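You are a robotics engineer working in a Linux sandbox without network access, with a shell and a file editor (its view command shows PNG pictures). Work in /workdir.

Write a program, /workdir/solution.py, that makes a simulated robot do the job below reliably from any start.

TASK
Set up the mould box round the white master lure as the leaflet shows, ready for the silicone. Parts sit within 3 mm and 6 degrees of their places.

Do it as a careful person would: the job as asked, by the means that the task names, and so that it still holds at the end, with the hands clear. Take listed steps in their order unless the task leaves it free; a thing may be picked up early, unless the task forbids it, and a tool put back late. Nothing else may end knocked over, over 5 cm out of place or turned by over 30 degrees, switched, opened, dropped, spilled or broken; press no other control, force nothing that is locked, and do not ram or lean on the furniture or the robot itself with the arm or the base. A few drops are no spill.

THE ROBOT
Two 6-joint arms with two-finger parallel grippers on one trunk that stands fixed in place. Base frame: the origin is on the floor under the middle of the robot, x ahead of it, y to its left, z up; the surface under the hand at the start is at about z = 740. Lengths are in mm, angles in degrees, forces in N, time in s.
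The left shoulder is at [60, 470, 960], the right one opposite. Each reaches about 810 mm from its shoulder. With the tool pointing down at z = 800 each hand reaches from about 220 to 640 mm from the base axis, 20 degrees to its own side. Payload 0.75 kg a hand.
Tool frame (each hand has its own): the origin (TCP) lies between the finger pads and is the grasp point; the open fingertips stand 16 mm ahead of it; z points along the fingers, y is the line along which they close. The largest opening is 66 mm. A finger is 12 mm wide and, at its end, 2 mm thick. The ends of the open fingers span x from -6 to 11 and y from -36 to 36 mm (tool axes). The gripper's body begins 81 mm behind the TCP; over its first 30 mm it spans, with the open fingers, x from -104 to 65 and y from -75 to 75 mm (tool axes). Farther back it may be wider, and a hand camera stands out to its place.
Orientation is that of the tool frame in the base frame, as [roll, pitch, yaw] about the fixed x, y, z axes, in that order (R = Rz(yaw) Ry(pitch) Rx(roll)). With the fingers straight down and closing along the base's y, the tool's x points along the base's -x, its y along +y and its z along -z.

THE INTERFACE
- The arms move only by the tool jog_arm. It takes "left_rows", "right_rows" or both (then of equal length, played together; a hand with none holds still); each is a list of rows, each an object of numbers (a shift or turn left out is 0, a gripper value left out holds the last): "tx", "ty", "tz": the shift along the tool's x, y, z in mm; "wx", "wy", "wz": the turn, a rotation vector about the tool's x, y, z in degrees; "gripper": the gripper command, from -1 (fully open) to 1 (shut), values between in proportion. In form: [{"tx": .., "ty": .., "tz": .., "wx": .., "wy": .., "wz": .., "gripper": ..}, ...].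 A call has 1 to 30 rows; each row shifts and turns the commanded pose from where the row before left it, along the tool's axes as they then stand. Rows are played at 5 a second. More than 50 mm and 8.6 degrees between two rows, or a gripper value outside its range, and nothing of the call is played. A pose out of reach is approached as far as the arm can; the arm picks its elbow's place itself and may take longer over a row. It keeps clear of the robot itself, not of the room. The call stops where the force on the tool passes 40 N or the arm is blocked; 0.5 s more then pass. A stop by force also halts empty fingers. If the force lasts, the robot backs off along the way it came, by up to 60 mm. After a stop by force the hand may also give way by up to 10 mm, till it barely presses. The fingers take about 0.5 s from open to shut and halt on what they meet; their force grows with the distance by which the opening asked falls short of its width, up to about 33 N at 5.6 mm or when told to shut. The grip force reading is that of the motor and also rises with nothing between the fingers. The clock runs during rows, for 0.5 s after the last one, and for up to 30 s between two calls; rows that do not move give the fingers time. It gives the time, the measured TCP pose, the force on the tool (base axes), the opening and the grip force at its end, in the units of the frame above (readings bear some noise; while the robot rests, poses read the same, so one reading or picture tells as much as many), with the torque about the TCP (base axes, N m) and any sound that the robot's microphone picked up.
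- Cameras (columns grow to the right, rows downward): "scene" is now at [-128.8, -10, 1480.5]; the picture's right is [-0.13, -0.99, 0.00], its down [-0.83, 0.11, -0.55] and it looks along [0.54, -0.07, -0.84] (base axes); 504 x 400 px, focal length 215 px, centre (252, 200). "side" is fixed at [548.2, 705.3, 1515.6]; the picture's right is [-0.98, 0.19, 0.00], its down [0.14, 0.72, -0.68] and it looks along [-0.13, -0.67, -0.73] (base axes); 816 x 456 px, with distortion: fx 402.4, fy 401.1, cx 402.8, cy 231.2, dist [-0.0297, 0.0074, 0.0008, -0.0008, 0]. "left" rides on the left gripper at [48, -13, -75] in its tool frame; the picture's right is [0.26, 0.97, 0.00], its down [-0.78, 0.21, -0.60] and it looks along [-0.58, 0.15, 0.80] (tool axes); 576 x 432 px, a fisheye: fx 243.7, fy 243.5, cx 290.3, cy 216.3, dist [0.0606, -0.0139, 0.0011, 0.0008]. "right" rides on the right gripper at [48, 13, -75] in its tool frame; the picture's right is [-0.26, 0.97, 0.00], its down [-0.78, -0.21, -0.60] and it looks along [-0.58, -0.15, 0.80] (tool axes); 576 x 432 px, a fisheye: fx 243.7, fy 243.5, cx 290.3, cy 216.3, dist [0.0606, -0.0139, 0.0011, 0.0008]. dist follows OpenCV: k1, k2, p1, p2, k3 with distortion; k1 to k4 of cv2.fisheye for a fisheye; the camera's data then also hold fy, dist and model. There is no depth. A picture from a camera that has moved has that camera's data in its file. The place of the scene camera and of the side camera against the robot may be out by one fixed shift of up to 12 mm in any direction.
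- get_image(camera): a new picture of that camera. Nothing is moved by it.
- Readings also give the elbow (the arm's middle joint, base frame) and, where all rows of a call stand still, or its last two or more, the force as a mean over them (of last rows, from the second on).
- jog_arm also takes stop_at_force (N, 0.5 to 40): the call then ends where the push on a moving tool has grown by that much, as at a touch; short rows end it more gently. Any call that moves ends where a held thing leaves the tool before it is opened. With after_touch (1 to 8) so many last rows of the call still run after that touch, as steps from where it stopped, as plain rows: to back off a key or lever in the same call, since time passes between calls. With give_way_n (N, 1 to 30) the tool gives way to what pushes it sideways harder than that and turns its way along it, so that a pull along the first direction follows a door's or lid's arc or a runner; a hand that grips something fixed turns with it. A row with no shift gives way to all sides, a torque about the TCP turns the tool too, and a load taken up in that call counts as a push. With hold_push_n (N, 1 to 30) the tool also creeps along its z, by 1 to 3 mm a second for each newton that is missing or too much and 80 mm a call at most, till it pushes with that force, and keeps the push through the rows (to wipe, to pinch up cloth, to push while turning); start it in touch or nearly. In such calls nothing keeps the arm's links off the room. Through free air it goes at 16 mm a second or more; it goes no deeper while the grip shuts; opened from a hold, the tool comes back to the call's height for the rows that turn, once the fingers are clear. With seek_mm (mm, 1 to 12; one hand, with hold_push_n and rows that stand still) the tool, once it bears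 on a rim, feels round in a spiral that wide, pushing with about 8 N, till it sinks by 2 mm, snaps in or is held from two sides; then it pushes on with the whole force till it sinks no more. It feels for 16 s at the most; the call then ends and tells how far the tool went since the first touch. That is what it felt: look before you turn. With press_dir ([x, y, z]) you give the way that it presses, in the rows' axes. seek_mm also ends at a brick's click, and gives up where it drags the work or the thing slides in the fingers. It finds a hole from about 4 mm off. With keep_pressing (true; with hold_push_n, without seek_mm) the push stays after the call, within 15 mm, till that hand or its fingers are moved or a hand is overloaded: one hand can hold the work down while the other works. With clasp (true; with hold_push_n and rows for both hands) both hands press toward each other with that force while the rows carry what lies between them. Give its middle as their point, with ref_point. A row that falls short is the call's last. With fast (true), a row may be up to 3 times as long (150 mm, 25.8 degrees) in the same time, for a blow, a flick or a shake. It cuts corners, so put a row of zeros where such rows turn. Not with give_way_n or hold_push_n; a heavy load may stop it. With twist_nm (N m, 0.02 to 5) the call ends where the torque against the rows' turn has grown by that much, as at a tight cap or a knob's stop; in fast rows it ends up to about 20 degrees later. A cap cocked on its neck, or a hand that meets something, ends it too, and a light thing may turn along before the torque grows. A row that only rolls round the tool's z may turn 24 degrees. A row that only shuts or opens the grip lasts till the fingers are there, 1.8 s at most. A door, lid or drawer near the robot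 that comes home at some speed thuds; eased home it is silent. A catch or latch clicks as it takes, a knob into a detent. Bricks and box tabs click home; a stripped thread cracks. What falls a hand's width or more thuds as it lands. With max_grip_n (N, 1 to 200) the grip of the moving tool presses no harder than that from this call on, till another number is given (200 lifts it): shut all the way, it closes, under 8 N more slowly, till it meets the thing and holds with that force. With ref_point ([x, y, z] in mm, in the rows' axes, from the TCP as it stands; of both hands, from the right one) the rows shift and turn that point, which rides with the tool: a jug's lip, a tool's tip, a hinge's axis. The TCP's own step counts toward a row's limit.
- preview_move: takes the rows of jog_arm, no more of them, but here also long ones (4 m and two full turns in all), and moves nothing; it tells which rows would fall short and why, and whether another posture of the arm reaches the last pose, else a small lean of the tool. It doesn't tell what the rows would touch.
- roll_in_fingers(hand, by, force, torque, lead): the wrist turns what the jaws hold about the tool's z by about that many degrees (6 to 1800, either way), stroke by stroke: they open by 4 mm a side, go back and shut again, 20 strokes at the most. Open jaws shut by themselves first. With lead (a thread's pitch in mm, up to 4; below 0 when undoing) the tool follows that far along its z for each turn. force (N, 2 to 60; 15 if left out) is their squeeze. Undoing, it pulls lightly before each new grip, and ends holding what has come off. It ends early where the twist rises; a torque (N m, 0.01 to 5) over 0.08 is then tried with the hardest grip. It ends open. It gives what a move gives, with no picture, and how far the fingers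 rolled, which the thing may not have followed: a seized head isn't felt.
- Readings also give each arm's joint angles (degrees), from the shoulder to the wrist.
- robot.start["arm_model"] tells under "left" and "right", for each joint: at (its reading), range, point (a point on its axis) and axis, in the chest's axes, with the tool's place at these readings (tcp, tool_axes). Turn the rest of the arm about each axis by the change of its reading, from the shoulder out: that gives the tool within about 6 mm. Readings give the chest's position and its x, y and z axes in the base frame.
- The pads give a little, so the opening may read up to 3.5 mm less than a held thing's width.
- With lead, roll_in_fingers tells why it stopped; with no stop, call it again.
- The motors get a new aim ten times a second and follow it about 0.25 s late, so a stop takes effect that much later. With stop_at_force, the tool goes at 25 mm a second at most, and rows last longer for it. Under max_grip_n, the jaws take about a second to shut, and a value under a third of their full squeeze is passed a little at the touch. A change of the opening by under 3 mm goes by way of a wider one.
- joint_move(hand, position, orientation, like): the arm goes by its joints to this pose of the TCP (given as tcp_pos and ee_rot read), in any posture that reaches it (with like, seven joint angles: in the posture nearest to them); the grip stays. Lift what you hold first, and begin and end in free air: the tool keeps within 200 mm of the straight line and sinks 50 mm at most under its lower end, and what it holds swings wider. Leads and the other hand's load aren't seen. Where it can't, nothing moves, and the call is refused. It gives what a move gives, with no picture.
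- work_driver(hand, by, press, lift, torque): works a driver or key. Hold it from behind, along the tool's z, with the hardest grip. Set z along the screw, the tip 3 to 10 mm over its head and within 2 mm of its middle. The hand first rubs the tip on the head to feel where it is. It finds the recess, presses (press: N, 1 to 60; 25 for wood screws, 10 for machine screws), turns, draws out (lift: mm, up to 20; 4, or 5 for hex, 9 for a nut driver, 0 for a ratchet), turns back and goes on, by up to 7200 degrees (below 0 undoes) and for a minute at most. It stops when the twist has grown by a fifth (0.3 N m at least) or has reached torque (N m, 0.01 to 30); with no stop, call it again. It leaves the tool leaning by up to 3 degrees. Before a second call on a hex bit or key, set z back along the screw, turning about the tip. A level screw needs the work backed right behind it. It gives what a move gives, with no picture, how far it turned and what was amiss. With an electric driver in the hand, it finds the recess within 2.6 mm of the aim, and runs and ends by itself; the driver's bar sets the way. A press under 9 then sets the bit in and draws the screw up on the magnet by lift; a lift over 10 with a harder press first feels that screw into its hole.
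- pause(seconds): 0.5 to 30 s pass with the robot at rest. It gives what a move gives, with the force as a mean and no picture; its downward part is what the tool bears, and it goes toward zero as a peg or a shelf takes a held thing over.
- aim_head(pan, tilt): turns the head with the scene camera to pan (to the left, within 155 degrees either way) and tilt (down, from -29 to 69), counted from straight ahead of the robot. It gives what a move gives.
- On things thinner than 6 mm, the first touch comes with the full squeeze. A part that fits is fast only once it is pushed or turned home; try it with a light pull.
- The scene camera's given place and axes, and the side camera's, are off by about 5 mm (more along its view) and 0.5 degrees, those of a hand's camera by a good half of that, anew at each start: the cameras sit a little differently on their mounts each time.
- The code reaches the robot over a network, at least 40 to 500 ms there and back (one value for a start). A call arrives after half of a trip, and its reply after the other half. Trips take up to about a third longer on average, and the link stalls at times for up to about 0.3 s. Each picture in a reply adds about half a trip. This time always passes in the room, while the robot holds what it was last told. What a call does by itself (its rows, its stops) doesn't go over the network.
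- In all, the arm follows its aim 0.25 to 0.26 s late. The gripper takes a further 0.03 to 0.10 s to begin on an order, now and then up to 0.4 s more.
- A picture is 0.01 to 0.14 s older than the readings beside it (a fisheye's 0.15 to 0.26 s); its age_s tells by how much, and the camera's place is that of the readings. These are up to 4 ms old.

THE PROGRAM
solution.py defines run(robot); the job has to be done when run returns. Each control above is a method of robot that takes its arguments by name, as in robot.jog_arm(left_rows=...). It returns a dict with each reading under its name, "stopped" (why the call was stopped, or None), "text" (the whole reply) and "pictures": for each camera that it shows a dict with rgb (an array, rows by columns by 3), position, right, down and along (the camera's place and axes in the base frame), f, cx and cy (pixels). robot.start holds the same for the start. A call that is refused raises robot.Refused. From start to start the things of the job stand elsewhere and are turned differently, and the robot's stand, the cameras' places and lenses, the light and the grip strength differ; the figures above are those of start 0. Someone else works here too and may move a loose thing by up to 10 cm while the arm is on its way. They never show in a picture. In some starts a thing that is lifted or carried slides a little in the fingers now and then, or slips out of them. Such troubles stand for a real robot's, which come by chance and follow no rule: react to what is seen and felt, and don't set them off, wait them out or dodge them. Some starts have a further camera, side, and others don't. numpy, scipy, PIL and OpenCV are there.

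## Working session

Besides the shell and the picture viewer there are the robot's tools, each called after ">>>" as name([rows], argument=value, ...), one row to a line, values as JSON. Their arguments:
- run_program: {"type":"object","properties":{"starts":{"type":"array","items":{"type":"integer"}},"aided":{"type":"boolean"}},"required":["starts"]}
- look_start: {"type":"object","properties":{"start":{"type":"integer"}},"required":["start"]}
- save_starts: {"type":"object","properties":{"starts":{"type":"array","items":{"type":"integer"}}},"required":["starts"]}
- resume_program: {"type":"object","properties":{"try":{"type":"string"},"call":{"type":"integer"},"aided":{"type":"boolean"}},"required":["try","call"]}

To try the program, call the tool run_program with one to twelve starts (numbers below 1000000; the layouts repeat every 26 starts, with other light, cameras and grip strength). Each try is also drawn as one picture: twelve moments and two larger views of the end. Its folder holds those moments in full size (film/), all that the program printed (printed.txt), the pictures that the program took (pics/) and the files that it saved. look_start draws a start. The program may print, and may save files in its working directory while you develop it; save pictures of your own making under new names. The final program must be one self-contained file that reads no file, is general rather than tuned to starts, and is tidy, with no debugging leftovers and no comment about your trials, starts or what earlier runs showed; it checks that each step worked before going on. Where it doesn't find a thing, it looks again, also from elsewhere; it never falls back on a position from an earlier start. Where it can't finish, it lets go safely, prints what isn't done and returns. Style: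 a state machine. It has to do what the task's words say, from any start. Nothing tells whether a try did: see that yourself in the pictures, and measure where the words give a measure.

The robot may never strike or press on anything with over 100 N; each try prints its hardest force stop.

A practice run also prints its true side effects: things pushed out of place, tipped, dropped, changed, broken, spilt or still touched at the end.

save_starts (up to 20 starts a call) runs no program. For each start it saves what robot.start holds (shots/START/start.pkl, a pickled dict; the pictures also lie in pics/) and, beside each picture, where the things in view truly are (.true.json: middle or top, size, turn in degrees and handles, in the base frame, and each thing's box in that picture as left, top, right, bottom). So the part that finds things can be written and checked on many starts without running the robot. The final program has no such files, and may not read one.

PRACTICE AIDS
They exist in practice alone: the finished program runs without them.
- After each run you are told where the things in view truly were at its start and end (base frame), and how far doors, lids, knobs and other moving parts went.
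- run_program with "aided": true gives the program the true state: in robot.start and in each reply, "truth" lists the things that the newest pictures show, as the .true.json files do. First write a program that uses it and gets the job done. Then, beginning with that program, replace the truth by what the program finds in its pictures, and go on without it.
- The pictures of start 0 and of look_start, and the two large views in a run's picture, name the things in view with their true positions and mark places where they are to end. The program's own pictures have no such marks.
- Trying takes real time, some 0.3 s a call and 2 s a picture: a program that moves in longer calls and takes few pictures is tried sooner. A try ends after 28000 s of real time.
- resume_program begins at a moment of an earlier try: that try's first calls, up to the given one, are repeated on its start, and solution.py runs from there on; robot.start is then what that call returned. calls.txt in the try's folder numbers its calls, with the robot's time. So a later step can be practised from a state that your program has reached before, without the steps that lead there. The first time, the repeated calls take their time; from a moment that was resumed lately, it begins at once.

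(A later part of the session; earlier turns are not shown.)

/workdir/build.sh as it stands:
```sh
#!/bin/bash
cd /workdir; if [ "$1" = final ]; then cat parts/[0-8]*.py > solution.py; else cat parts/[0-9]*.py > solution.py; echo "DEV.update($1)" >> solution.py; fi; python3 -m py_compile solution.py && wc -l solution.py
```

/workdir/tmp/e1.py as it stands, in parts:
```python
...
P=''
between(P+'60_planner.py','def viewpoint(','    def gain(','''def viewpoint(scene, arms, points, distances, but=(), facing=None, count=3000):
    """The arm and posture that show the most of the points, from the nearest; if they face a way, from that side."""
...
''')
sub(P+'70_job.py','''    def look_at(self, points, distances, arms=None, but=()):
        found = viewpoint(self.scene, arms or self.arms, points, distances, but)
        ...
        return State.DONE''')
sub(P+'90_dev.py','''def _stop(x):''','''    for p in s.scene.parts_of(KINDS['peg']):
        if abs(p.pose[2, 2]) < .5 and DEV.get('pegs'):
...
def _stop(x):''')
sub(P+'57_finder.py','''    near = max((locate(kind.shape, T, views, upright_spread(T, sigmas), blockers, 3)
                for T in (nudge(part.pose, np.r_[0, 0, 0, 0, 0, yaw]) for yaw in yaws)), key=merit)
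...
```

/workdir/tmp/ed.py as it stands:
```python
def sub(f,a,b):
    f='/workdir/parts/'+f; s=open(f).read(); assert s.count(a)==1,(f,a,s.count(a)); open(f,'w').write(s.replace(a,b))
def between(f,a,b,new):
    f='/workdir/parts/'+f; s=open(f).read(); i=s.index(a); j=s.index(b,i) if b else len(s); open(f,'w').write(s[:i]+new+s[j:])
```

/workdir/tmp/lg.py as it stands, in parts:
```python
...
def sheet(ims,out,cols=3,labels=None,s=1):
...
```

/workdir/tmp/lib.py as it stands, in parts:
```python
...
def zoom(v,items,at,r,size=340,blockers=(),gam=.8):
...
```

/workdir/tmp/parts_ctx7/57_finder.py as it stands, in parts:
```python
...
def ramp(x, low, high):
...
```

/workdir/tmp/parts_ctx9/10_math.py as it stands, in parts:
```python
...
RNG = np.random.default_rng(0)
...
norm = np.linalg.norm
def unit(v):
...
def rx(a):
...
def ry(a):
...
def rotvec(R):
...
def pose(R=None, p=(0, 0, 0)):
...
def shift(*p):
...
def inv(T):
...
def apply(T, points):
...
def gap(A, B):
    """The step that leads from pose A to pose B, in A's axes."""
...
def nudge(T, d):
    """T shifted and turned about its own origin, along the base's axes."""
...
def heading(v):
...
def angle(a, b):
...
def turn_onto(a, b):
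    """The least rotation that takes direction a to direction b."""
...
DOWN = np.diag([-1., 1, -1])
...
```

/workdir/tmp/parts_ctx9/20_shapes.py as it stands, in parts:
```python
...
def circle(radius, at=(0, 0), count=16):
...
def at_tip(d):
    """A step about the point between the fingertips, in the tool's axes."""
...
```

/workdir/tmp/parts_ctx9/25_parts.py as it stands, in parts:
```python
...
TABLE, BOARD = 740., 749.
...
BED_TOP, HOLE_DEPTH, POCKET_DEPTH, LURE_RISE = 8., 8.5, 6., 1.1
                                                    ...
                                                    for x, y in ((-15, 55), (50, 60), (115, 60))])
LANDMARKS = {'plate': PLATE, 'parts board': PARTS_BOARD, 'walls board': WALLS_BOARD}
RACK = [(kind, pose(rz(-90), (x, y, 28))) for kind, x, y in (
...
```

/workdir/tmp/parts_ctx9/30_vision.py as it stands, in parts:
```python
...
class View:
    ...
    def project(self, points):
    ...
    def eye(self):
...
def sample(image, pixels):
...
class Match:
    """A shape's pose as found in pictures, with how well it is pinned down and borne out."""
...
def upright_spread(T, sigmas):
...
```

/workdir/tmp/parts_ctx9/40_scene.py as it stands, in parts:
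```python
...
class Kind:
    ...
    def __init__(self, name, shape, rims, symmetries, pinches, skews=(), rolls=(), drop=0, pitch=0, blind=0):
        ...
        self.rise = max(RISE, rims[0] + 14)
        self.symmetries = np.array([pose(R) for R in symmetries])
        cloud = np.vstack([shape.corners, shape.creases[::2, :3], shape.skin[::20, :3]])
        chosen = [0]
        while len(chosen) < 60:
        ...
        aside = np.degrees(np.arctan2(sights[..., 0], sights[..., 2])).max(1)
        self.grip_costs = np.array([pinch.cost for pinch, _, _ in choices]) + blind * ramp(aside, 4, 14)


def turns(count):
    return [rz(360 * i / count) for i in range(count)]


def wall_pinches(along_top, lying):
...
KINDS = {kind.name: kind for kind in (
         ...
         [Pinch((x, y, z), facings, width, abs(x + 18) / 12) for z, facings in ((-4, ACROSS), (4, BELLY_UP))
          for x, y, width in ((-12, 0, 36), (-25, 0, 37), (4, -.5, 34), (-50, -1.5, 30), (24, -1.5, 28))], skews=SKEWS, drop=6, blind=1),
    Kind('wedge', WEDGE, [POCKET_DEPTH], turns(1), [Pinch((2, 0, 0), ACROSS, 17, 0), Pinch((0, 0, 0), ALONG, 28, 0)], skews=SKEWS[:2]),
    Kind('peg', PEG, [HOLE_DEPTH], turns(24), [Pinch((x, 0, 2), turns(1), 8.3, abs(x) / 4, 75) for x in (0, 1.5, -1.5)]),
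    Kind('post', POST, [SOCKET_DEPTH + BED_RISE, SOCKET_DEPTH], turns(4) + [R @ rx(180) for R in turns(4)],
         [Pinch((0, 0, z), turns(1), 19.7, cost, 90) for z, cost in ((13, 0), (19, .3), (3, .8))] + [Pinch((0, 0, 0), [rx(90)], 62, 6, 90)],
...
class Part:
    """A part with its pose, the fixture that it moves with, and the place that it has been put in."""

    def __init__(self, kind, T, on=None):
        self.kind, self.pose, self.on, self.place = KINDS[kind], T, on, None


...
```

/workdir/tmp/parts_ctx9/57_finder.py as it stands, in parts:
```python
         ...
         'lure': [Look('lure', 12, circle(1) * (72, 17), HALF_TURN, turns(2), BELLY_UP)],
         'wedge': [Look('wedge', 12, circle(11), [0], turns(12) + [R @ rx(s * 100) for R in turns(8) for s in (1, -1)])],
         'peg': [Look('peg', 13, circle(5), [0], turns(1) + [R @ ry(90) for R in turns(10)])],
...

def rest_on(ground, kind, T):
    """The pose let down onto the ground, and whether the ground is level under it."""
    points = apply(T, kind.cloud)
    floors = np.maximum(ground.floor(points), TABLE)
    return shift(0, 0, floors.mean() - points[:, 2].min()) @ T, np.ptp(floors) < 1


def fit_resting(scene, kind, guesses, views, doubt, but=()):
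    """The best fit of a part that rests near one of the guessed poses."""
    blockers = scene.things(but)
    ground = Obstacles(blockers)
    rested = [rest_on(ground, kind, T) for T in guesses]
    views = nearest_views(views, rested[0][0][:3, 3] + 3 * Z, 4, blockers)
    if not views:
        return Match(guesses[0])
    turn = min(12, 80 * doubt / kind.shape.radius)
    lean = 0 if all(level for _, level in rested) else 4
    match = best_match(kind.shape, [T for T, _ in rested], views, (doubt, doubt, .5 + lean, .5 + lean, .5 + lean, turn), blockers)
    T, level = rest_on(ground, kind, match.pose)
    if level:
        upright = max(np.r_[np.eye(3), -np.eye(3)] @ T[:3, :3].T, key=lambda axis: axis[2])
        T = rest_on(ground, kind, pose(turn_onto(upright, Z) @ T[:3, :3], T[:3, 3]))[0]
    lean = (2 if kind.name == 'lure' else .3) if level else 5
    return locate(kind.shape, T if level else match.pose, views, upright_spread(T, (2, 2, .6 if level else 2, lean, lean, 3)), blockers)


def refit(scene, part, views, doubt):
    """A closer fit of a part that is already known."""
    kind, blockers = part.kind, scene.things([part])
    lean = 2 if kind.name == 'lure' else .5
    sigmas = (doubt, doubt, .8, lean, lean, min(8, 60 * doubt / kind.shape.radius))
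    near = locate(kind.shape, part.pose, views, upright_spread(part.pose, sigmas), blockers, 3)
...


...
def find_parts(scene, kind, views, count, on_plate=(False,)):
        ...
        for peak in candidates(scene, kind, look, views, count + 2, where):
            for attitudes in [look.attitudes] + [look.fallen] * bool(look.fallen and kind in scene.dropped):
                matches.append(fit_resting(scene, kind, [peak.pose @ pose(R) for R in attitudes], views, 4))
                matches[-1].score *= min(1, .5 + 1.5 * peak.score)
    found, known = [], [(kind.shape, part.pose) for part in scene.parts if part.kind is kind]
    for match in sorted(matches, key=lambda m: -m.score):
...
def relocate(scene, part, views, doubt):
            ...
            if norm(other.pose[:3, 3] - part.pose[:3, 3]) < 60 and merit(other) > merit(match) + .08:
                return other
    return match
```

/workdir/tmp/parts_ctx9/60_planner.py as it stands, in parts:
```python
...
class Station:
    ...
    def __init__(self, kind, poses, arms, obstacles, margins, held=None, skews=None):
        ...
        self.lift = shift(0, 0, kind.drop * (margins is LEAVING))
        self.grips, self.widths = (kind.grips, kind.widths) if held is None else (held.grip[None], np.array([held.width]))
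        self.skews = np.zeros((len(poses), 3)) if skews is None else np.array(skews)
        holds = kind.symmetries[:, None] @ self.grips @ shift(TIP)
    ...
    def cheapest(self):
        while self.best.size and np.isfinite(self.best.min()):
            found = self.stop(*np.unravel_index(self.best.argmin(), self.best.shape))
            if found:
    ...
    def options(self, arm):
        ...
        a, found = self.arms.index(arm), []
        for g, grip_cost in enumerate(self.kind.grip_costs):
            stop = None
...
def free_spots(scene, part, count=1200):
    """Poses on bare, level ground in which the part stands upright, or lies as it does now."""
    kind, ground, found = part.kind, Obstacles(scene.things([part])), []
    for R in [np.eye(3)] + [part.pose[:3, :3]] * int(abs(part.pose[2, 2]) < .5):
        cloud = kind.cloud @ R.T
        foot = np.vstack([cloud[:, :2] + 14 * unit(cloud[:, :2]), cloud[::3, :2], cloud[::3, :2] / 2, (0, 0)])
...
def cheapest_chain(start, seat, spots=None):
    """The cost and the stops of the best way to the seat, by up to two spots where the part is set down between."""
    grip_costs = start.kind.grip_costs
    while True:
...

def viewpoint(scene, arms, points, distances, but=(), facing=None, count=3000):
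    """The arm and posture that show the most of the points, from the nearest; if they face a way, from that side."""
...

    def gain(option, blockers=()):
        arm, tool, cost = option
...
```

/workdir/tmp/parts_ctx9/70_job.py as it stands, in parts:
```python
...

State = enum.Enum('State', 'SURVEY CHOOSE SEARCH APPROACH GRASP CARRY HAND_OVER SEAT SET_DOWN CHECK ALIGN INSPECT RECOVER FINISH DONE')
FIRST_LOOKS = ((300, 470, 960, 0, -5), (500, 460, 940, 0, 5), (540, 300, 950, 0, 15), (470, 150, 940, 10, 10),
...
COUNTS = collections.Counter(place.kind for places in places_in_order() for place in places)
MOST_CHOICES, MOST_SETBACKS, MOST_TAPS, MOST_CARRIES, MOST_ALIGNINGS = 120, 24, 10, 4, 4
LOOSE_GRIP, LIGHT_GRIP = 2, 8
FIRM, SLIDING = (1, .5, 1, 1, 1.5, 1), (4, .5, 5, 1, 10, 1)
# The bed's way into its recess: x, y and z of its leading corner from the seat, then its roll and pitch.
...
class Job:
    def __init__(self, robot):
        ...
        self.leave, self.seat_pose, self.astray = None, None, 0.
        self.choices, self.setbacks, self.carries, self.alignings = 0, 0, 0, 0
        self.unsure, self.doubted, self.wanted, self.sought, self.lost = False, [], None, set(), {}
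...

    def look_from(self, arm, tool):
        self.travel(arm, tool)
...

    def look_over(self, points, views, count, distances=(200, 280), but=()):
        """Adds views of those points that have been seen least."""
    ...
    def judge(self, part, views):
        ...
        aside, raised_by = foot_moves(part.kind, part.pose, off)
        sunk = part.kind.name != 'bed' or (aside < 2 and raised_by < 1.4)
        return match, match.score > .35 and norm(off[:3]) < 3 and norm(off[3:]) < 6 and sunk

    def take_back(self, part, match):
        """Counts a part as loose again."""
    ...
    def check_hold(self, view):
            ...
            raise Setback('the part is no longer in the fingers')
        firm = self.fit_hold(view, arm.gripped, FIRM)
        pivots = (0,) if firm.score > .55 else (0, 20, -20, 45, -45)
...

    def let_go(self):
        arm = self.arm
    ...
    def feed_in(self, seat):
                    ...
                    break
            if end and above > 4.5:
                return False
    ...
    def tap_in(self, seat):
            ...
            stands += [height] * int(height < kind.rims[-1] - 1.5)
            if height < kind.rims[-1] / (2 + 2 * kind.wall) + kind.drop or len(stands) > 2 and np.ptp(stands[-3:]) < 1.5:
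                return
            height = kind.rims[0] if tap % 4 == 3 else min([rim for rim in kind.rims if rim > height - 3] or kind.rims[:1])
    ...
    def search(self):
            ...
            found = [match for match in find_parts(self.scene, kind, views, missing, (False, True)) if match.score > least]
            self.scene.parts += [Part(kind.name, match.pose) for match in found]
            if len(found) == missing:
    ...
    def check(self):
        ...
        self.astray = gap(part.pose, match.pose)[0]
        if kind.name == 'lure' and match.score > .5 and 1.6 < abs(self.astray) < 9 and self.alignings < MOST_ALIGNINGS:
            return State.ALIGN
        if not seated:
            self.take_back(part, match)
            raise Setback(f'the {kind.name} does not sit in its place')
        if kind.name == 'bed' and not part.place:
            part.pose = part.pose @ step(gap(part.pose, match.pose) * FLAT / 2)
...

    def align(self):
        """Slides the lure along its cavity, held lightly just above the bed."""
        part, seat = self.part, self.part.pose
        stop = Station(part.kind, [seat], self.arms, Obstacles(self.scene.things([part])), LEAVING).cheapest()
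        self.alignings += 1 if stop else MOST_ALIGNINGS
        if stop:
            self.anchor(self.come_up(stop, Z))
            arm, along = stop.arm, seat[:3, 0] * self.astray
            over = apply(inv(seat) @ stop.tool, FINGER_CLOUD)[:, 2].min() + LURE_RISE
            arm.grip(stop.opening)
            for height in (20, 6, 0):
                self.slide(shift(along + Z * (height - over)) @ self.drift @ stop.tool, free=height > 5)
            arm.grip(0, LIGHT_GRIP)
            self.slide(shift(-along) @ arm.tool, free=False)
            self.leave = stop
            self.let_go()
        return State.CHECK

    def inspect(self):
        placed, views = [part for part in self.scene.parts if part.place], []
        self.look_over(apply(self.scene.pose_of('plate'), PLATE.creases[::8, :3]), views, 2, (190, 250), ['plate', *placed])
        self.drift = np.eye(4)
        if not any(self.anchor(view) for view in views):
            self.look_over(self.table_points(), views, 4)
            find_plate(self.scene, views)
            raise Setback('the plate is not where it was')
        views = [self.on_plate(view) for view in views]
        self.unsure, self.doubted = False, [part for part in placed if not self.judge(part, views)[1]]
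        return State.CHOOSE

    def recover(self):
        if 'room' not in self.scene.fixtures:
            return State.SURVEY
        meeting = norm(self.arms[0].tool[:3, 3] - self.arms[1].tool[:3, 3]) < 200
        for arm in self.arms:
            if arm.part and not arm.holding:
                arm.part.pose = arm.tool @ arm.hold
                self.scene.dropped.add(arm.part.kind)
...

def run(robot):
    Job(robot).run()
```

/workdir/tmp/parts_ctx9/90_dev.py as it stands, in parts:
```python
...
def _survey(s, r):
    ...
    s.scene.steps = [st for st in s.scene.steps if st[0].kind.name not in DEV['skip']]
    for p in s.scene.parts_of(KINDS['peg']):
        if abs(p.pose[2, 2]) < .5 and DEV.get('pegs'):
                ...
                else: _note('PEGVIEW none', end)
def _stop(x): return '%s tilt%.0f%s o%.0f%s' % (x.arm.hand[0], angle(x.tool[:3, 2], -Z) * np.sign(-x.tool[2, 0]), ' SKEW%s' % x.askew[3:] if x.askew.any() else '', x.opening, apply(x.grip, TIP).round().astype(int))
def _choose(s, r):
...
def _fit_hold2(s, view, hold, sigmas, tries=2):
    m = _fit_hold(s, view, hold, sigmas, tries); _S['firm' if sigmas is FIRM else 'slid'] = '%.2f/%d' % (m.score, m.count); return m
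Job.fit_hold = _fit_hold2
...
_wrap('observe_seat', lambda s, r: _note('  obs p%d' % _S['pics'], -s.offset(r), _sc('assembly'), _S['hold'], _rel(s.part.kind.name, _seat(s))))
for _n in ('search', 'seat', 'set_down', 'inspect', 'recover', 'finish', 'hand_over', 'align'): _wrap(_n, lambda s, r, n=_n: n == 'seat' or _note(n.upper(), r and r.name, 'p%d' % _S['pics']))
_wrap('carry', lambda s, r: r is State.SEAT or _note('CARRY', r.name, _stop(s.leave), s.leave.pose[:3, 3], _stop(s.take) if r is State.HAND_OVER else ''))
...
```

```bash
cd /workdir; cat > tmp/ed10.py <<'E'
from ed import *
# ---- parts
sub('25_parts.py', """        self.symmetries = np.array([pose(R) for R in symmetries])
""", """        self.symmetries = np.array([pose(R) for R in symmetries])
        self.faces = np.r_[np.eye(3), -np.eye(3)] if len(shape.skin) else shape.solids[0].planes[:, :3]
""")
sub('25_parts.py', """ + blind * ramp(aside, 4, 14)

""", """ + blind * ramp(aside, 4, 14)

    def levelled(self, R):
        \"\"\"The attitude nearest to R in which the part rests on level ground.\"\"\"
        return turn_onto(min(self.faces @ R.T, key=lambda face: face[2]), -Z) @ R

""")
sub('25_parts.py', "(-50, -1.5, 30), (24, -1.5, 28))]", "(-50, -1.5, 30))]")
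sub('25_parts.py', "[Pinch((x, 0, 2), turns(1), 8.3, abs(x) / 4, 75) for x in (0, 1.5, -1.5)]),",
    "[Pinch((x, 0, 2), turns(1), 8.3, abs(x) / 4, 75) for x in (0, 1.5, -1.5)]\n         + [Pinch((0, 0, -2), [rx(180)], 8.3, 1)]),")
sub('25_parts.py', '''    """A part with its pose, the fixture that it moves with, and the place that it has been put in."""

    def __init__(self, kind, T, on=None):
        self.kind, self.pose, self.on, self.place = KINDS[kind], T, on, None
''', '''    """A part with its pose, the fixture that it moves with, the place that it has been put in, and whether it has tumbled."""

    def __init__(self, kind, T, on=None, tumbled=False):
        self.kind, self.pose, self.on, self.place, self.tumbled = KINDS[kind], T, on, None, tumbled or T[2, 2] < .5
''')
# ---- finder
sub('57_finder.py', "turns(12) + [R @ rx(s * 100) for R in turns(8) for s in (1, -1)])],", "turns(12),\n                        [R @ KINDS['wedge'].levelled(rx(s * 90)) for R in turns(10) for s in (1, -1)])],")
between('57_finder.py', "def rest_on(", "def refit(", '''def rest_on(ground, kind, T):
    """The pose let down onto the ground and, where that is uneven, also leaning as the ground does."""
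    points = kind.cloud @ T[:3, :3].T
    inner = points[:, :2] - 2 * unit(points[:, :2])
    floors = np.maximum(ground.floor(inner + T[:2, 3]), TABLE)
    *slope, height = np.linalg.lstsq(np.c_[inner, np.ones(len(inner))], floors, rcond=None)[0]
    ways = [(np.eye(3), np.median(floors)), (turn_onto(Z, np.r_[np.clip(slope, -1, 1) * -.7, 1]), height)]
    return [pose(R @ T[:3, :3], (*T[:2, 3], z - points[:, 2].min())) for R, z in ways[:1 + int(np.ptp(floors) > 1)]]


def fit_resting(scene, kind, guesses, views, doubt):
    """The best fit of a part that rests near one of the guessed poses."""
    blockers = scene.things()
    ground = Obstacles(blockers)
    rested = [pose for T in guesses for pose in rest_on(ground, kind, T)]
    views = nearest_views(views, rested[0][:3, 3] + 3 * Z, 4, blockers)
    if not views:
        return Match(guesses[0])
    turn, lean = min(12, 80 * doubt / kind.shape.radius), .5 if len(rested) == len(guesses) else 4
    T = best_match(kind.shape, rested, views, (doubt, doubt, min(lean, 2.5), lean, lean, turn), blockers).pose
    flat, *leaning = rest_on(ground, kind, pose(kind.levelled(T[:3, :3]), T[:3, 3]))
    lean = 2 if kind.name == 'lure' else .3
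    match = locate(kind.shape, flat, views, upright_spread(flat, (2, 2, .6, lean, lean, 3)), blockers)
    tilted = [locate(kind.shape, T, views, upright_spread(T, (2, 2, 2, 5, 5, 3)), blockers) for T in [T, *leaning] * len(leaning)]
    return max([match] + [other for other in tilted if merit(other) > merit(match) + .03], key=merit)


''')
sub('57_finder.py', """    lean = 2 if kind.name == 'lure' else .5
    sigmas = (doubt""", """    leaning = norm(rotvec(kind.levelled(part.pose[:3, :3]) @ part.pose[:3, :3].T)) > 2
    lean = 2.5 if leaning or kind.name == 'lure' else .5
    sigmas = (doubt""")
sub('57_finder.py', """            for attitudes in [look.attitudes] + [look.fallen] * bool(look.fallen and kind in scene.dropped):
                matches.append(fit_resting(scene, kind, [peak.pose @ pose(R) for R in attitudes], views, 4))
                matches[-1].score *= min(1, .5 + 1.5 * peak.score)
""", """            for attitudes, trust in ((look.attitudes, 1), (look.fallen, 1 if kind in scene.dropped else .8)):
                if attitudes:
                    matches.append(fit_resting(scene, kind, [peak.pose @ pose(R) for R in attitudes], views, 4))
                    matches[-1].score *= trust * min(1, .5 + 1.5 * peak.score)
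""")
sub('57_finder.py', """                return other
    return match
""", '''                if part.kind.name == 'peg' and other.pose[:3, 2] @ part.pose[:3, 2] < 0:
                    other.pose = other.pose @ pose(rx(180))
                part.tumbled = part.tumbled or other.pose[2, 2] < .5
                return other
    return match


def chamfer_evidence(T, view):
    """From a view down on a peg: above zero if its end face is the small one within the chamfer, below zero if it is the plain one."""
    radii, middles = np.arange(.5, 4.1, .1), np.array(list(itertools.product(np.arange(-1.6, 1.7, .2), repeat=2)))
    rings = middles[:, None, None] + radii[:, None, None] * circle(1, count=32)
    pixels = view.project(apply(T, np.insert(rings, 2, 10.6, -1)))
    tone = sample(view.tone, pixels.reshape(len(middles), -1, 2)).reshape(*rings.shape[:3], 3)
    outward = np.abs(tone[:, 4:] - tone[:, :-4]).mean(-1) / .4
    around = np.abs(np.roll(tone, 1, 2) - np.roll(tone, -1, 2)).mean(-1)[:, 2:-2] / (np.pi / 8)
    roundest = (outward * radii[2:-2, None] - around).sum((1, 2)).argmax()
    inner, outer = np.interp((2.2, 3.3), radii[2:-2], np.median(outward[roundest], 1))
    return inner - .3 * outer
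''')
# ---- planner
sub('60_planner.py', """        self.grips, self.widths = (kind.grips, kind.widths) if held is None else (held.grip[None], np.array([held.width]))
""", """        self.grips, self.widths, self.grip_costs = (
            (kind.grips, kind.widths, kind.grip_costs) if held is None else (held.grip[None], np.array([held.width]), 0))
""")
sub('60_planner.py', "self.stop(*np.unravel_index(self.best.argmin(), self.best.shape))", "self.stop(*np.unravel_index((self.best + self.grip_costs).argmin(), self.best.shape))")
sub('60_planner.py', "enumerate(self.kind.grip_costs)", "enumerate(self.grip_costs)")
sub('60_planner.py', "start.kind.grip_costs", "start.grip_costs")
sub('60_planner.py', '''    """Poses on bare, level ground in which the part stands upright, or lies as it does now."""
    kind, ground, found = part.kind, Obstacles(scene.things([part])), []
    for R in [np.eye(3)] + [part.pose[:3, :3]] * int(abs(part.pose[2, 2]) < .5):
''', '''    """Poses on bare, level ground in which the part stands upright, or rests as it does now, or lies if it is a peg on its head."""
    kind, ground, found = part.kind, Obstacles(scene.things([part])), []
    now = kind.levelled(part.pose[:3, :3])
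    for R in [np.eye(3)] + [now] * int(now[2, 2] < .5) + [ry(90)] * int(now[2, 2] < -.5 and kind.name == 'peg'):
''')
between('60_planner.py', "def viewpoint(", "    def gain(", '''def viewpoint(scene, arms, points, distances, but=(), eye=None, count=3000):
    """The arm and tool pose that show the most of the points, from the nearest or else from the given eye."""
    options = []
    for arm in arms:
        leans = Rotation.from_rotvec(RNG.normal(size=(count, 3)) * (20, 20, 0), degrees=True)
        tools = np.tile(np.eye(4), (count, 1, 1))
        tools[:, :3, :3] = (leans * Rotation.from_rotvec(RNG.uniform(-180, 180, (count, 1)) * Z, degrees=True)).as_matrix() @ DOWN
        ahead = np.c_[np.full(count, 30), np.zeros(count), RNG.uniform(*distances, count) - 75]
        aimed = RNG.choice(points, count) - np.einsum('nij,nj->ni', tools[:, :3, :3], ahead)
        tools[:, :3, 3] = aimed if eye is None else eye - tools[:, :3, :3] @ arm.mount[:3, 3]
        costs = awkwardness(arm, tools)
        options += [(arm, tools[i], costs[i]) for i in np.flatnonzero(costs < 2)[:120]]

''')
# ---- job
sub('70_job.py', "SET_DOWN CHECK ALIGN INSPECT", "SET_DOWN CHECK ALIGN EXAMINE INSPECT")
sub('70_job.py', "MOST_CHOICES, MOST_SETBACKS, MOST_TAPS, MOST_CARRIES, MOST_ALIGNINGS = 120, 24, 10, 4, 4", "MOST_CHOICES, MOST_SETBACKS, MOST_TAPS, MOST_CARRIES, MOST_ALIGNINGS, MOST_TURNINGS = 120, 24, 10, 4, 4, 4")
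sub('70_job.py', "FIRM, SLIDING = (1, .5, 1, 1, 1.5, 1), (4, .5, 5, 1, 10, 1)", "FIRM, SLIDING, PIVOTING = (1, .5, 1, 1, 1.5, 1), (4, .5, 5, 1, 1.5, 1), (4, .5, 5, 1, 10, 1)")
sub('70_job.py', "self.choices, self.setbacks, self.carries, self.alignings = 0, 0, 0, 0", "self.choices, self.setbacks, self.carries, self.alignings, self.turnings = 0, 0, 0, 0, 0")
between('70_job.py', "    def look_from(", "    def look_over(", '''    def look_at(self, points, distances, arms=None, but=(), eye=None):
        found = viewpoint(self.scene, arms or self.arms, points, distances, but, eye)
        if not found:
            raise Setback('there is no place to look from')
        self.travel(*found)
        self.arm.grip(FULLY_OPEN)
        return self.arm.look()

''')
between('70_job.py', "        sunk = part.kind.name", "    def take_back(", '''        sunk = part.kind.name != 'bed' or bool(part.place) or (aside < 2 and raised_by < 1.4)
        hidden = bool(part.place) and match.count < 12
        return match, hidden or match.score > .35 and norm(off[:3]) < 3 and norm(off[3:]) < 6 and sunk

''')
between('70_job.py', "        firm = self.fit_hold(view, arm.gripped, FIRM)", "    def let_go(", '''        best = firm = self.fit_hold(view, arm.gripped, FIRM)
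        for sigmas, pivots, margin in ((SLIDING, [0], .13), (PIVOTING, [0] + [20, -20, 45, -45] * int(firm.score < .55), .2)):
            moved = max((self.fit_hold(view, at_tip(np.r_[0, 0, 0, 0, pivot, 0]) @ arm.gripped, sigmas, 4) for pivot in pivots), key=merit)
            if moved.score > best.score + margin + 2 / (firm.count + 1) and moved.count > firm.count / 2:
                best = moved
                hold = inv(view.tool) @ moved.pose
        if best is not firm:
            arm.hold = arm.gripped = inv(view.tool) @ best.pose
        elif firm.score > .3:
            arm.hold = inv(view.tool) @ firm.pose

'''.replace("                hold = inv(view.tool) @ moved.pose\n", ""))
sub('70_job.py', "if end and above > 4.5:", "if end and above > 3.2:")
sub('70_job.py', """            if height < kind.rims[-1] / (2 + 2 * kind.wall) + kind.drop or len(stands) > 2 and np.ptp(stands[-3:]) < 1.5:
""", """            centred = not kind.drop or norm(self.offset(seat)[:2]) < 1.2 + .4 * tap
            if height < kind.rims[-1] / (2 + 2 * kind.wall) + kind.drop and centred or len(stands) > 2 and np.ptp(stands[-3:]) < 1.5:
""")
sub('70_job.py', "self.scene.parts += [Part(kind.name, match.pose) for match in found]", "self.scene.parts += [Part(kind.name, match.pose, tumbled=True) for match in found]")
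sub('70_job.py', """        if kind.name == 'lure' and match.score > .5 and 1.6 < abs(self.astray) < 9 and self.alignings < MOST_ALIGNINGS:
            return State.ALIGN
        if not seated:
            self.take_back(part, match)
            raise Setback(f'the {kind.name} does not sit in its place')
""", """        if kind.name == 'lure' and match.score > .5 and 1.6 < abs(self.astray) < 15 and self.alignings < MOST_ALIGNINGS:
            return State.ALIGN
        if not seated:
            self.take_back(part, match)
            raise Setback(f'the {kind.name} does not sit in its place')
        if kind.name == 'peg' and part.tumbled and self.turnings < MOST_TURNINGS:
            return State.EXAMINE
""")
between('70_job.py', "    def align(self):", "    def inspect(", '''    def align(self):
        """Slides the lure along its cavity, held lightly with the fingertips on the bed."""
        part, seat = self.part, self.part.pose
        stop = Station(part.kind, [seat], self.arms, Obstacles(self.scene.things([part])), LEAVING).cheapest()
        self.alignings += 1 if stop else MOST_ALIGNINGS
        if stop:
            self.anchor(self.come_up(stop, Z))
            arm, over = stop.arm, apply(inv(seat) @ stop.tool, FINGER_CLOUD)[:, 2].min() + LURE_RISE
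            arm.grip(stop.opening)
            for height in (20, 6, -1):
                self.slide(shift(seat[:3, 0] * self.astray + Z * (height - over)) @ self.drift @ stop.tool, free=height > 5)
            arm.grip(0, LIGHT_GRIP)
            for _ in range(3):
                if abs(self.astray) > .8 and arm.slide(shift(seat[:3, 0] * -self.astray) @ arm.tool, free=False):
                    self.astray = gap(seat, self.judge(part, [self.on_plate(arm.look())])[0].pose)[0]
            self.leave = stop
            self.let_go()
        return State.CHECK

    def examine(self):
        """Looks down on a seated peg that has tumbled before; one that stands on its chamfered end is taken out again."""
        part, evidence = self.part, 0.
        top = apply(part.pose, np.insert(circle(4), 2, 11, 1))
        for x, y in circle(20, count=8):
            view = self.on_plate(self.look_at(top, (110, 110), but=[part], eye=top.mean(0) + (x, y, 108)))
            match, _ = self.judge(part, [view])
            evidence += chamfer_evidence(match.pose, view)
            if abs(evidence) > .25:
                break
        if evidence > 0:
            part.tumbled = False
            return State.CHECK
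        self.turnings += 1
        self.take_back(part, Match(part.pose @ pose(rx(180)), score=1))
        return State.CHOOSE

''')
sub('70_job.py', "        self.unsure, self.doubted = False, [part for part in placed if not self.judge(part, views)[1]]",
 "        uncovered = [part for part in placed if part.kind.name != 'bed' or len(placed) == 1]\n        self.unsure, self.doubted = False, [part for part in uncovered if not self.judge(part, views)[1]]")
# ---- dev
between('90_dev.py', "    for p in s.scene.parts_of(KINDS['peg']):", "def _stop(x)", "")
sub('90_dev.py', "'hand_over', 'align')", "'hand_over', 'align', 'examine')")
sub('90_dev.py', "def run(robot):", """_ce = chamfer_evidence
def chamfer_evidence(T, view):
    e = _ce(T, view); _note('    chamfer p%d %.2f' % (view.n, e), 'a%.0f d%.0f' % (angle(view.eye - T[:3, 3], Z), norm(view.eye - T[:3, 3])), _rel('peg', T)); return e
def run(robot):""")
sub('90_dev.py', "_S['firm' if sigmas is FIRM else 'slid'] = '%.2f/%d' % (m.score, m.count); return m", "\n    if sigmas is FIRM: _S['firm'], _S['slid'] = '%.2f/%d' % (m.score, m.count), ''\n    else: _S['slid'] = _S.get('slid', '') + '%.2f,' % m.score\n    return m")
E
cd tmp; python3 ed10.py; cd ..; sed -i 's/_fit_hold(s, view, hold, sigmas, tries); $/_fit_hold(s, view, hold, sigmas, tries)/' parts/90_dev.py; ./build.sh "limit=1400"; cat tmp/sv.py
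```

```text
2337 solution.py
"""replays the survey of a run from its logged views: sv.py RUN..."""
from ev import *
class Fake:
    def __init__(s,start): s.start=start; s.Refused=Setback
NAMES=dict(bed='parting bed',lure='master lure',wedge='sprue wedge',peg='brass key peg',post='grooved corner post')
def load_run(run):
    s=int(run.split('start')[1]); st=pickle.load(open(f'/workdir/shots/{s}/start.pkl','rb')); job=Job(Fake(st)); ev=events(run)
    k=[i for i,e in enumerate(ev) if e[0]=='scene'][0]; V=[mkview(e) for e in ev[:k] if e[0]=='view']
    for v in V: v.arm=job.arms[v.arm.hand=='right']; v.arm.place_view(v)
    T={}
    for v in V:
        for t in v.truth: T[t['name'],tuple(t['centre'])]=t
    return job,V,list(T.values())
def replay(run,parts=True,log=False):
    job,V,T=load_run(run); queue=list(V); nothing=lambda *a,**k:True
    for a in job.arms: a.settle=a.follow=nothing; a.look=lambda:(lambda v:v.arm.place_view(v))(queue.pop(0))
    class Out(Exception): pass
    job.look_at=lambda *a,**k:(lambda v:v.arm.place_view(v))(queue.pop(0) if queue else V[-1])
    import lib
    if log:
        add=Calibration.add
        def add2(s,view,name,match): 
            d=gap(s.pose_of(name),match.pose); add(s,view,name,match); print('  p%d'%view.n,view.arm.hand,name,'%.2f/%d'%(match.score,match.count),d,s.values[15*s.arms.index(view.arm):][:6])
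        Calibration.add=add2
    fp=lib.find_parts
    if not parts: lib.find_parts=lambda *a,**k:[]
    job.survey(); lib.find_parts=fp
    return job,V,T
def report(job,T):
    P=job.scene.pose_of('plate'); t=[t for t in T if 'plate' in t['name']][0]; yaw=wrap(2*(heading(P[:,0])-t['yaw']))/2
    A=pose(rz(heading(P[:,0])-yaw),t['centre'])@inv(pose(P[:3,:3],(*P[:2,3],751))); out=['plate %s %.1f'%((P[:2,3]-t['centre'][:2]).round(),yaw)]
    for k,name in NAMES.items():
        left=[t for t in T if t['name']==name]; w=[]
        for p in job.scene.parts_of(KINDS[k]):
            at=(A@p.pose)[:3,3]; t=min(left,key=lambda t:norm(at-t['centre']),default=None)
            if t and norm(at-t['centre'])<20:
                left.remove(t); e=norm(at-t['centre']); tl=angle(p.pose[:3,2],Z); dy=wrap(heading((A@p.pose)[:,0])-t['yaw'])
                if e>6 or abs(tl-t['tilt'])>7 or (k in('bed','lure','wedge') and abs(dy)>8): w.append('(e%.0f t%.0f/%d y%.0f)'%(e,tl,t['tilt'],dy))
            else: w.append('FALSE@%d,%d'%tuple(at[:2]))
        w+=['MISS%s/%d'%(t['centre'],t['tilt']) for t in left]
        if w: out.append(k+' '+' '.join(w))
    return ' | '.join(out)
if __name__=='__main__':
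    for run in [a for a in sys.argv[1:] if 'start' in a]:
        t0=time.time(); job,V,T=replay(run,'noparts' not in sys.argv,'log' in sys.argv); C=job.calibration
        r=np.array([norm(gap(C.pose_of(n),a.tool_at(q)@seen)[:3]) for a,q,n,seen,w in C.sightings])
        print(run,'%.0fs'%(time.time()-t0),len(V),'views',len(C.sightings),'res %.1f %.1f'%(np.median(r),r.max()),report(job,T)[:None if 'noparts' not in sys.argv else 24],flush=True)Traceback (most recent call last):
  File "/workdir/tmp/ed10.py", line 3, in <module>
    sub('25_parts.py', """        self.symmetries = np.array([pose(R) for R in symmetries])
    ~~~^^^^^^^^^^^^^^^^^^^^^^^^^^^^^^^^^^^^^^^^^^^^^^^^^^^^^^^^^^^^^^^^^^^^^^^^^^^^^^^^^^^^
    """, """        self.symmetries = np.array([pose(R) for R in symmetries])
    ^^^^^^^^^^^^^^^^^^^^^^^^^^^^^^^^^^^^^^^^^^^^^^^^^^^^^^^^^^^^^^^^^^^^^^^^^
            self.faces = np.r_[np.eye(3), -np.eye(3)] if len(shape.skin) else shape.solids[0].planes[:, :3]
            ^^^^^^^^^^^^^^^^^^^^^^^^^^^^^^^^^^^^^^^^^^^^^^^^^^^^^^^^^^^^^^^^^^^^^^^^^^^^^^^^^^^^^^^^^^^^^^^
    """)
    ^^^^
  File "/workdir/tmp/ed.py", line 2, in sub
    f='/workdir/parts/'+f; s=open(f).read(); assert s.count(a)==1,(f,a,s.count(a)); open(f,'w').write(s.replace(a,b))
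                                                    ^^^^^^^^^^^^^
AssertionError: ('/workdir/parts/25_parts.py', '        self.symmetries = np.array([pose(R) for R in symmetries])\n', 0)
```

```bash
cd /workdir/tmp; grep -l "class Kind" ../parts/*; sed -i "s/'25_parts.py'/'40_scene.py'/" ed10.py; python3 ed10.py; cd ..; sed -i 's/_fit_hold(s, view, hold, sigmas, tries); $/_fit_hold(s, view, hold, sigmas, tries)/' parts/90_dev.py; ./build.sh "limit=1400"; cd tmp; ls ../runs | grep -E "^01[5-8]" | tr '\n' ' '; (python3 sv.py 018_start22 018_start18 018_start11 018_start16 017_start17 015_start13 > o1 &  python3 sv.py 018_start3 018_start24 018_start6 017_start9 015_start1 017_start22 > o2; wait); cat o1 o2
```

```text
../parts/40_scene.py
2385 solution.py
015_start1 015_start11 015_start13 015_start16 015_start17 015_start18 015_start22 015_start24 016_start0 017_start11 017_start16 017_start17 017_start22 017_start24 017_start3 017_start6 017_start9 018_start11 018_start16 018_start18 018_start22 018_start24 018_start3 018_start44 018_start6 018_start22 60s 19 views 27 res 0.4 2.0 plate [2. 0.] 0.7 | wedge (e8 t0/24 y8)
018_start18 56s 17 views 26 res 0.6 1.5 plate [ 0. -0.] 0.3
018_start11 59s 17 views 27 res 0.4 1.1 plate [ 1. -4.] -0.3
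018_start16 60s 17 views 27 res 0.5 1.1 plate [-2. -0.] -0.5
017_start17 57s 17 views 26 res 0.4 0.9 plate [1. 4.] 0.2 | post (e8 t90/90 y-48)
015_start13 55s 17 views 26 res 0.5 2.2 plate [ 0. -3.] -0.2 | post MISS[628.0, -183.0, 750.0]/90
018_start3 53s 17 views 28 res 0.6 1.0 plate [ 7. -3.] -0.8 | peg (e10 t3/0 y-115) | post MISS[642.0, -354.0, 750.0]/90
018_start24 55s 18 views 26 res 0.5 1.0 plate [-3.  2.] 0.6
018_start6 57s 17 views 28 res 0.3 1.1 plate [ 2. -0.] -0.5
017_start9 64s 17 views 40 res 0.5 1.1 plate [-4.  3.] 0.5
015_start1 57s 18 views 27 res 0.4 2.0 plate [-1. -5.] -0.6
017_start22 61s 19 views 29 res 0.6 1.3 plate [2. 1.] 0.7 | wedge (e7 t0/24 y7)
```

```bash
cd /workdir/tmp; cat > w1.py <<'E'
from sv import *
import lib
job,V,T=replay('018_start22',False)
V=[v.arm.place_view(v) for v in V]
pickle.dump((job.scene.fixtures,),open('w1.pkl','wb'))
kind=KINDS['wedge']; t=[t for t in T if 'wedge' in t['name']][0]; print(t)
ms=find_parts(job.scene,kind,V,1); m=ms[0]; print(m.pose,m.score,m.count)
near=nearest_views(V,m.pose[:3,3],4,job.scene.things())
best=[]
for k in range(60):
    T0=nudge(m.pose,np.r_[RNG.normal(size=3)*(4,4,2),RNG.normal(size=3)*(15,15,10)])
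    best.append(locate(kind.shape,T0,near,upright_spread(T0,(3,3,2,6,6,6)),job.scene.things()))
best.sort(key=lambda m:-merit(m))
for b in best[:5]: print(b.score,b.count,b.pose[:3,3],angle(b.pose[:3,2],Z),heading(b.pose[:,0]),b.pose[:3,2])
print(apply(inv(job.scene.pose_of('parts board')),best[0].pose[:3,3]))
g=Obstacles(job.scene.things())
for T0 in (m.pose,best[0].pose):
  for P in rest_on(g,kind,pose(kind.levelled(T0[:3,:3]),T0[:3,3])): print('rest',P[:3,3],P[:3,2])
sheet([zoom(v,[(kind.shape,m.pose)],m.pose[:3,3],30) for v in near]+[zoom(v,[(kind.shape,best[0].pose)],m.pose[:3,3],30) for v in near],'a.png',4,['']*8)
E
python3 w1.py
```

```text
{'name': 'sprue wedge', 'centre': [575.0, 339.0, 754.0], 'size': [28.0, 20.0, 19.0], 'yaw': 66.0, 'tilt': 24, 'foot_top_z': [740.0, 768.0]}
[[  0.26  -0.96   0.   577.53]
 [  0.96   0.26   0.   342.65]
 [ -0.     0.     1.   749.61]
 [  0.     0.     0.     1.  ]] 0.5983574601890588 296
0.7735480818150345 449 [575.2  341.52 754.55] 26.13275629640403 65.04057760948707 [0.16 0.41 0.9 ]
0.713495606118961 406 [575.74 341.2  752.31] 12.22472393387934 68.49923921935198 [0.07 0.2  0.98]
0.7063285454797248 452 [575.84 342.11 753.28] 23.710742483423555 67.7320727823174 [0.13 0.38 0.92]
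0.7073696145124716 400 [575.96 341.41 751.99] 10.40794094672593 72.06224613987644 [0.09 0.15 0.98]
0.7058261183261183 388 [575.72 341.34 752.23] 11.137033208952106 71.64959195035959 [0.12 0.15 0.98]
[  6.51 133.42   5.55]
rest [577.53 342.65 749.5 ] [-0. -0.  1.]
rest [575.2  341.52 749.5 ] [-0. -0.  1.]
```

View /workdir/tmp/a.png

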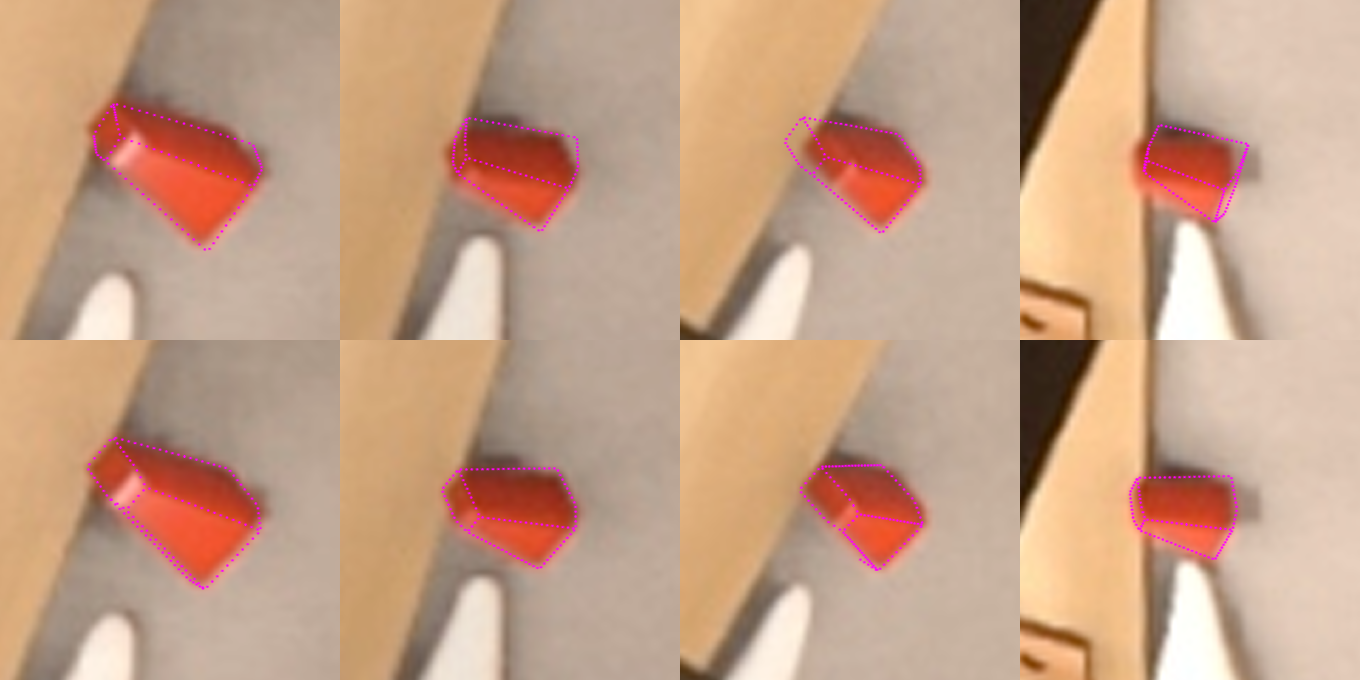

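```bash
cd /workdir/tmp; cat > ed11.py <<'E'
from ed import *
between('57_finder.py', "def rest_on(", "def fit_resting(", '''def rest_on(ground, kind, T):
    """The pose let down onto the ground and, where there is a step under it or beside it, also propped on that."""
    points = kind.cloud @ T[:3, :3].T
    xy = np.vstack([points[:, :2] + margin * unit(points[:, :2]) for margin in (-2, 6)])
    floors = np.maximum(ground.floor(xy + T[:2, 3]), TABLE)
    ways = [(np.eye(3), np.median(floors[:len(points)]))]
    if np.ptp(floors) > 1:
        uphill = unit((floors - floors.mean()) @ xy)
        slope = min(1.3 * np.ptp(floors) / np.ptp(points[:, :2] @ uphill), .55)
        ways.append((turn_onto(Z, np.r_[-slope * uphill, 1]), floors.min()))
    return [pose(R @ T[:3, :3], (*T[:2, 3], z - (points @ R[2]).min())) for R, z in ways]


''')
sub('57_finder.py', "merit(other) > merit(match) + .03]", "merit(other) > merit(match) + .05]")
sub('57_finder.py', "    rested = [pose for T in guesses for pose in rest_on(ground, kind, T)]", "    rested = [way for T in guesses for way in rest_on(ground, kind, T)]")
E
python3 ed11.py; (python3 sv.py 018_start22 018_start18 018_start11 018_start16 017_start17 015_start13 017_start16 015_start22 > o1 &  python3 sv.py 018_start3 018_start24 018_start6 017_start9 015_start1 017_start22 017_start11 015_start18 > o2; wait); cat o1 o2
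```

```text
018_start22 67s 19 views 27 res 0.4 2.0 plate [2. 0.] 0.7
018_start18 64s 17 views 26 res 0.6 1.5 plate [ 0. -0.] 0.3
018_start11 66s 17 views 27 res 0.4 1.1 plate [ 1. -4.] -0.3
018_start16 65s 17 views 27 res 0.5 1.0 plate [-2. -0.] -0.5
017_start17 70s 17 views 26 res 0.4 0.9 plate [1. 4.] 0.3 | post (e8 t90/90 y-23)
015_start13 56s 17 views 26 res 0.5 2.1 plate [ 0. -3.] -0.2 | post MISS[628.0, -183.0, 750.0]/90
017_start16 99s 17 views 26 res 0.5 1.0 plate [-1. -0.] -0.4
015_start22 85s 18 views 27 res 0.5 1.2 plate [3. 1.] 0.8
018_start3 58s 17 views 28 res 0.6 1.0 plate [ 7. -3.] -0.8 | lure (e6 t9/2 y0) | peg (e10 t3/0 y-99) | post MISS[642.0, -354.0, 750.0]/90
018_start24 65s 18 views 26 res 0.6 1.0 plate [-3.  2.] 0.6
018_start6 65s 17 views 28 res 0.3 0.9 plate [ 2. -0.] -0.5
017_start9 72s 17 views 40 res 0.5 1.1 plate [-4.  3.] 0.5
015_start1 66s 18 views 27 res 0.4 2.0 plate [-1. -5.] -0.6 | post (e7 t0/0 y97) (e7 t90/90 y179)
017_start22 66s 19 views 29 res 0.6 1.3 plate [2. 1.] 0.7
017_start11 97s 18 views 28 res 0.5 1.1 plate [ 1. -3.] -0.3 | post FALSE@741,-285 MISS[546.0, -456.0, 780.0]/0
015_start18 76s 17 views 27 res 0.4 1.4 plate [ 0. -1.] 0.3
```

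```bash
cd /workdir
./build.sh "limit=1700"
```

```text
2388 solution.py
```

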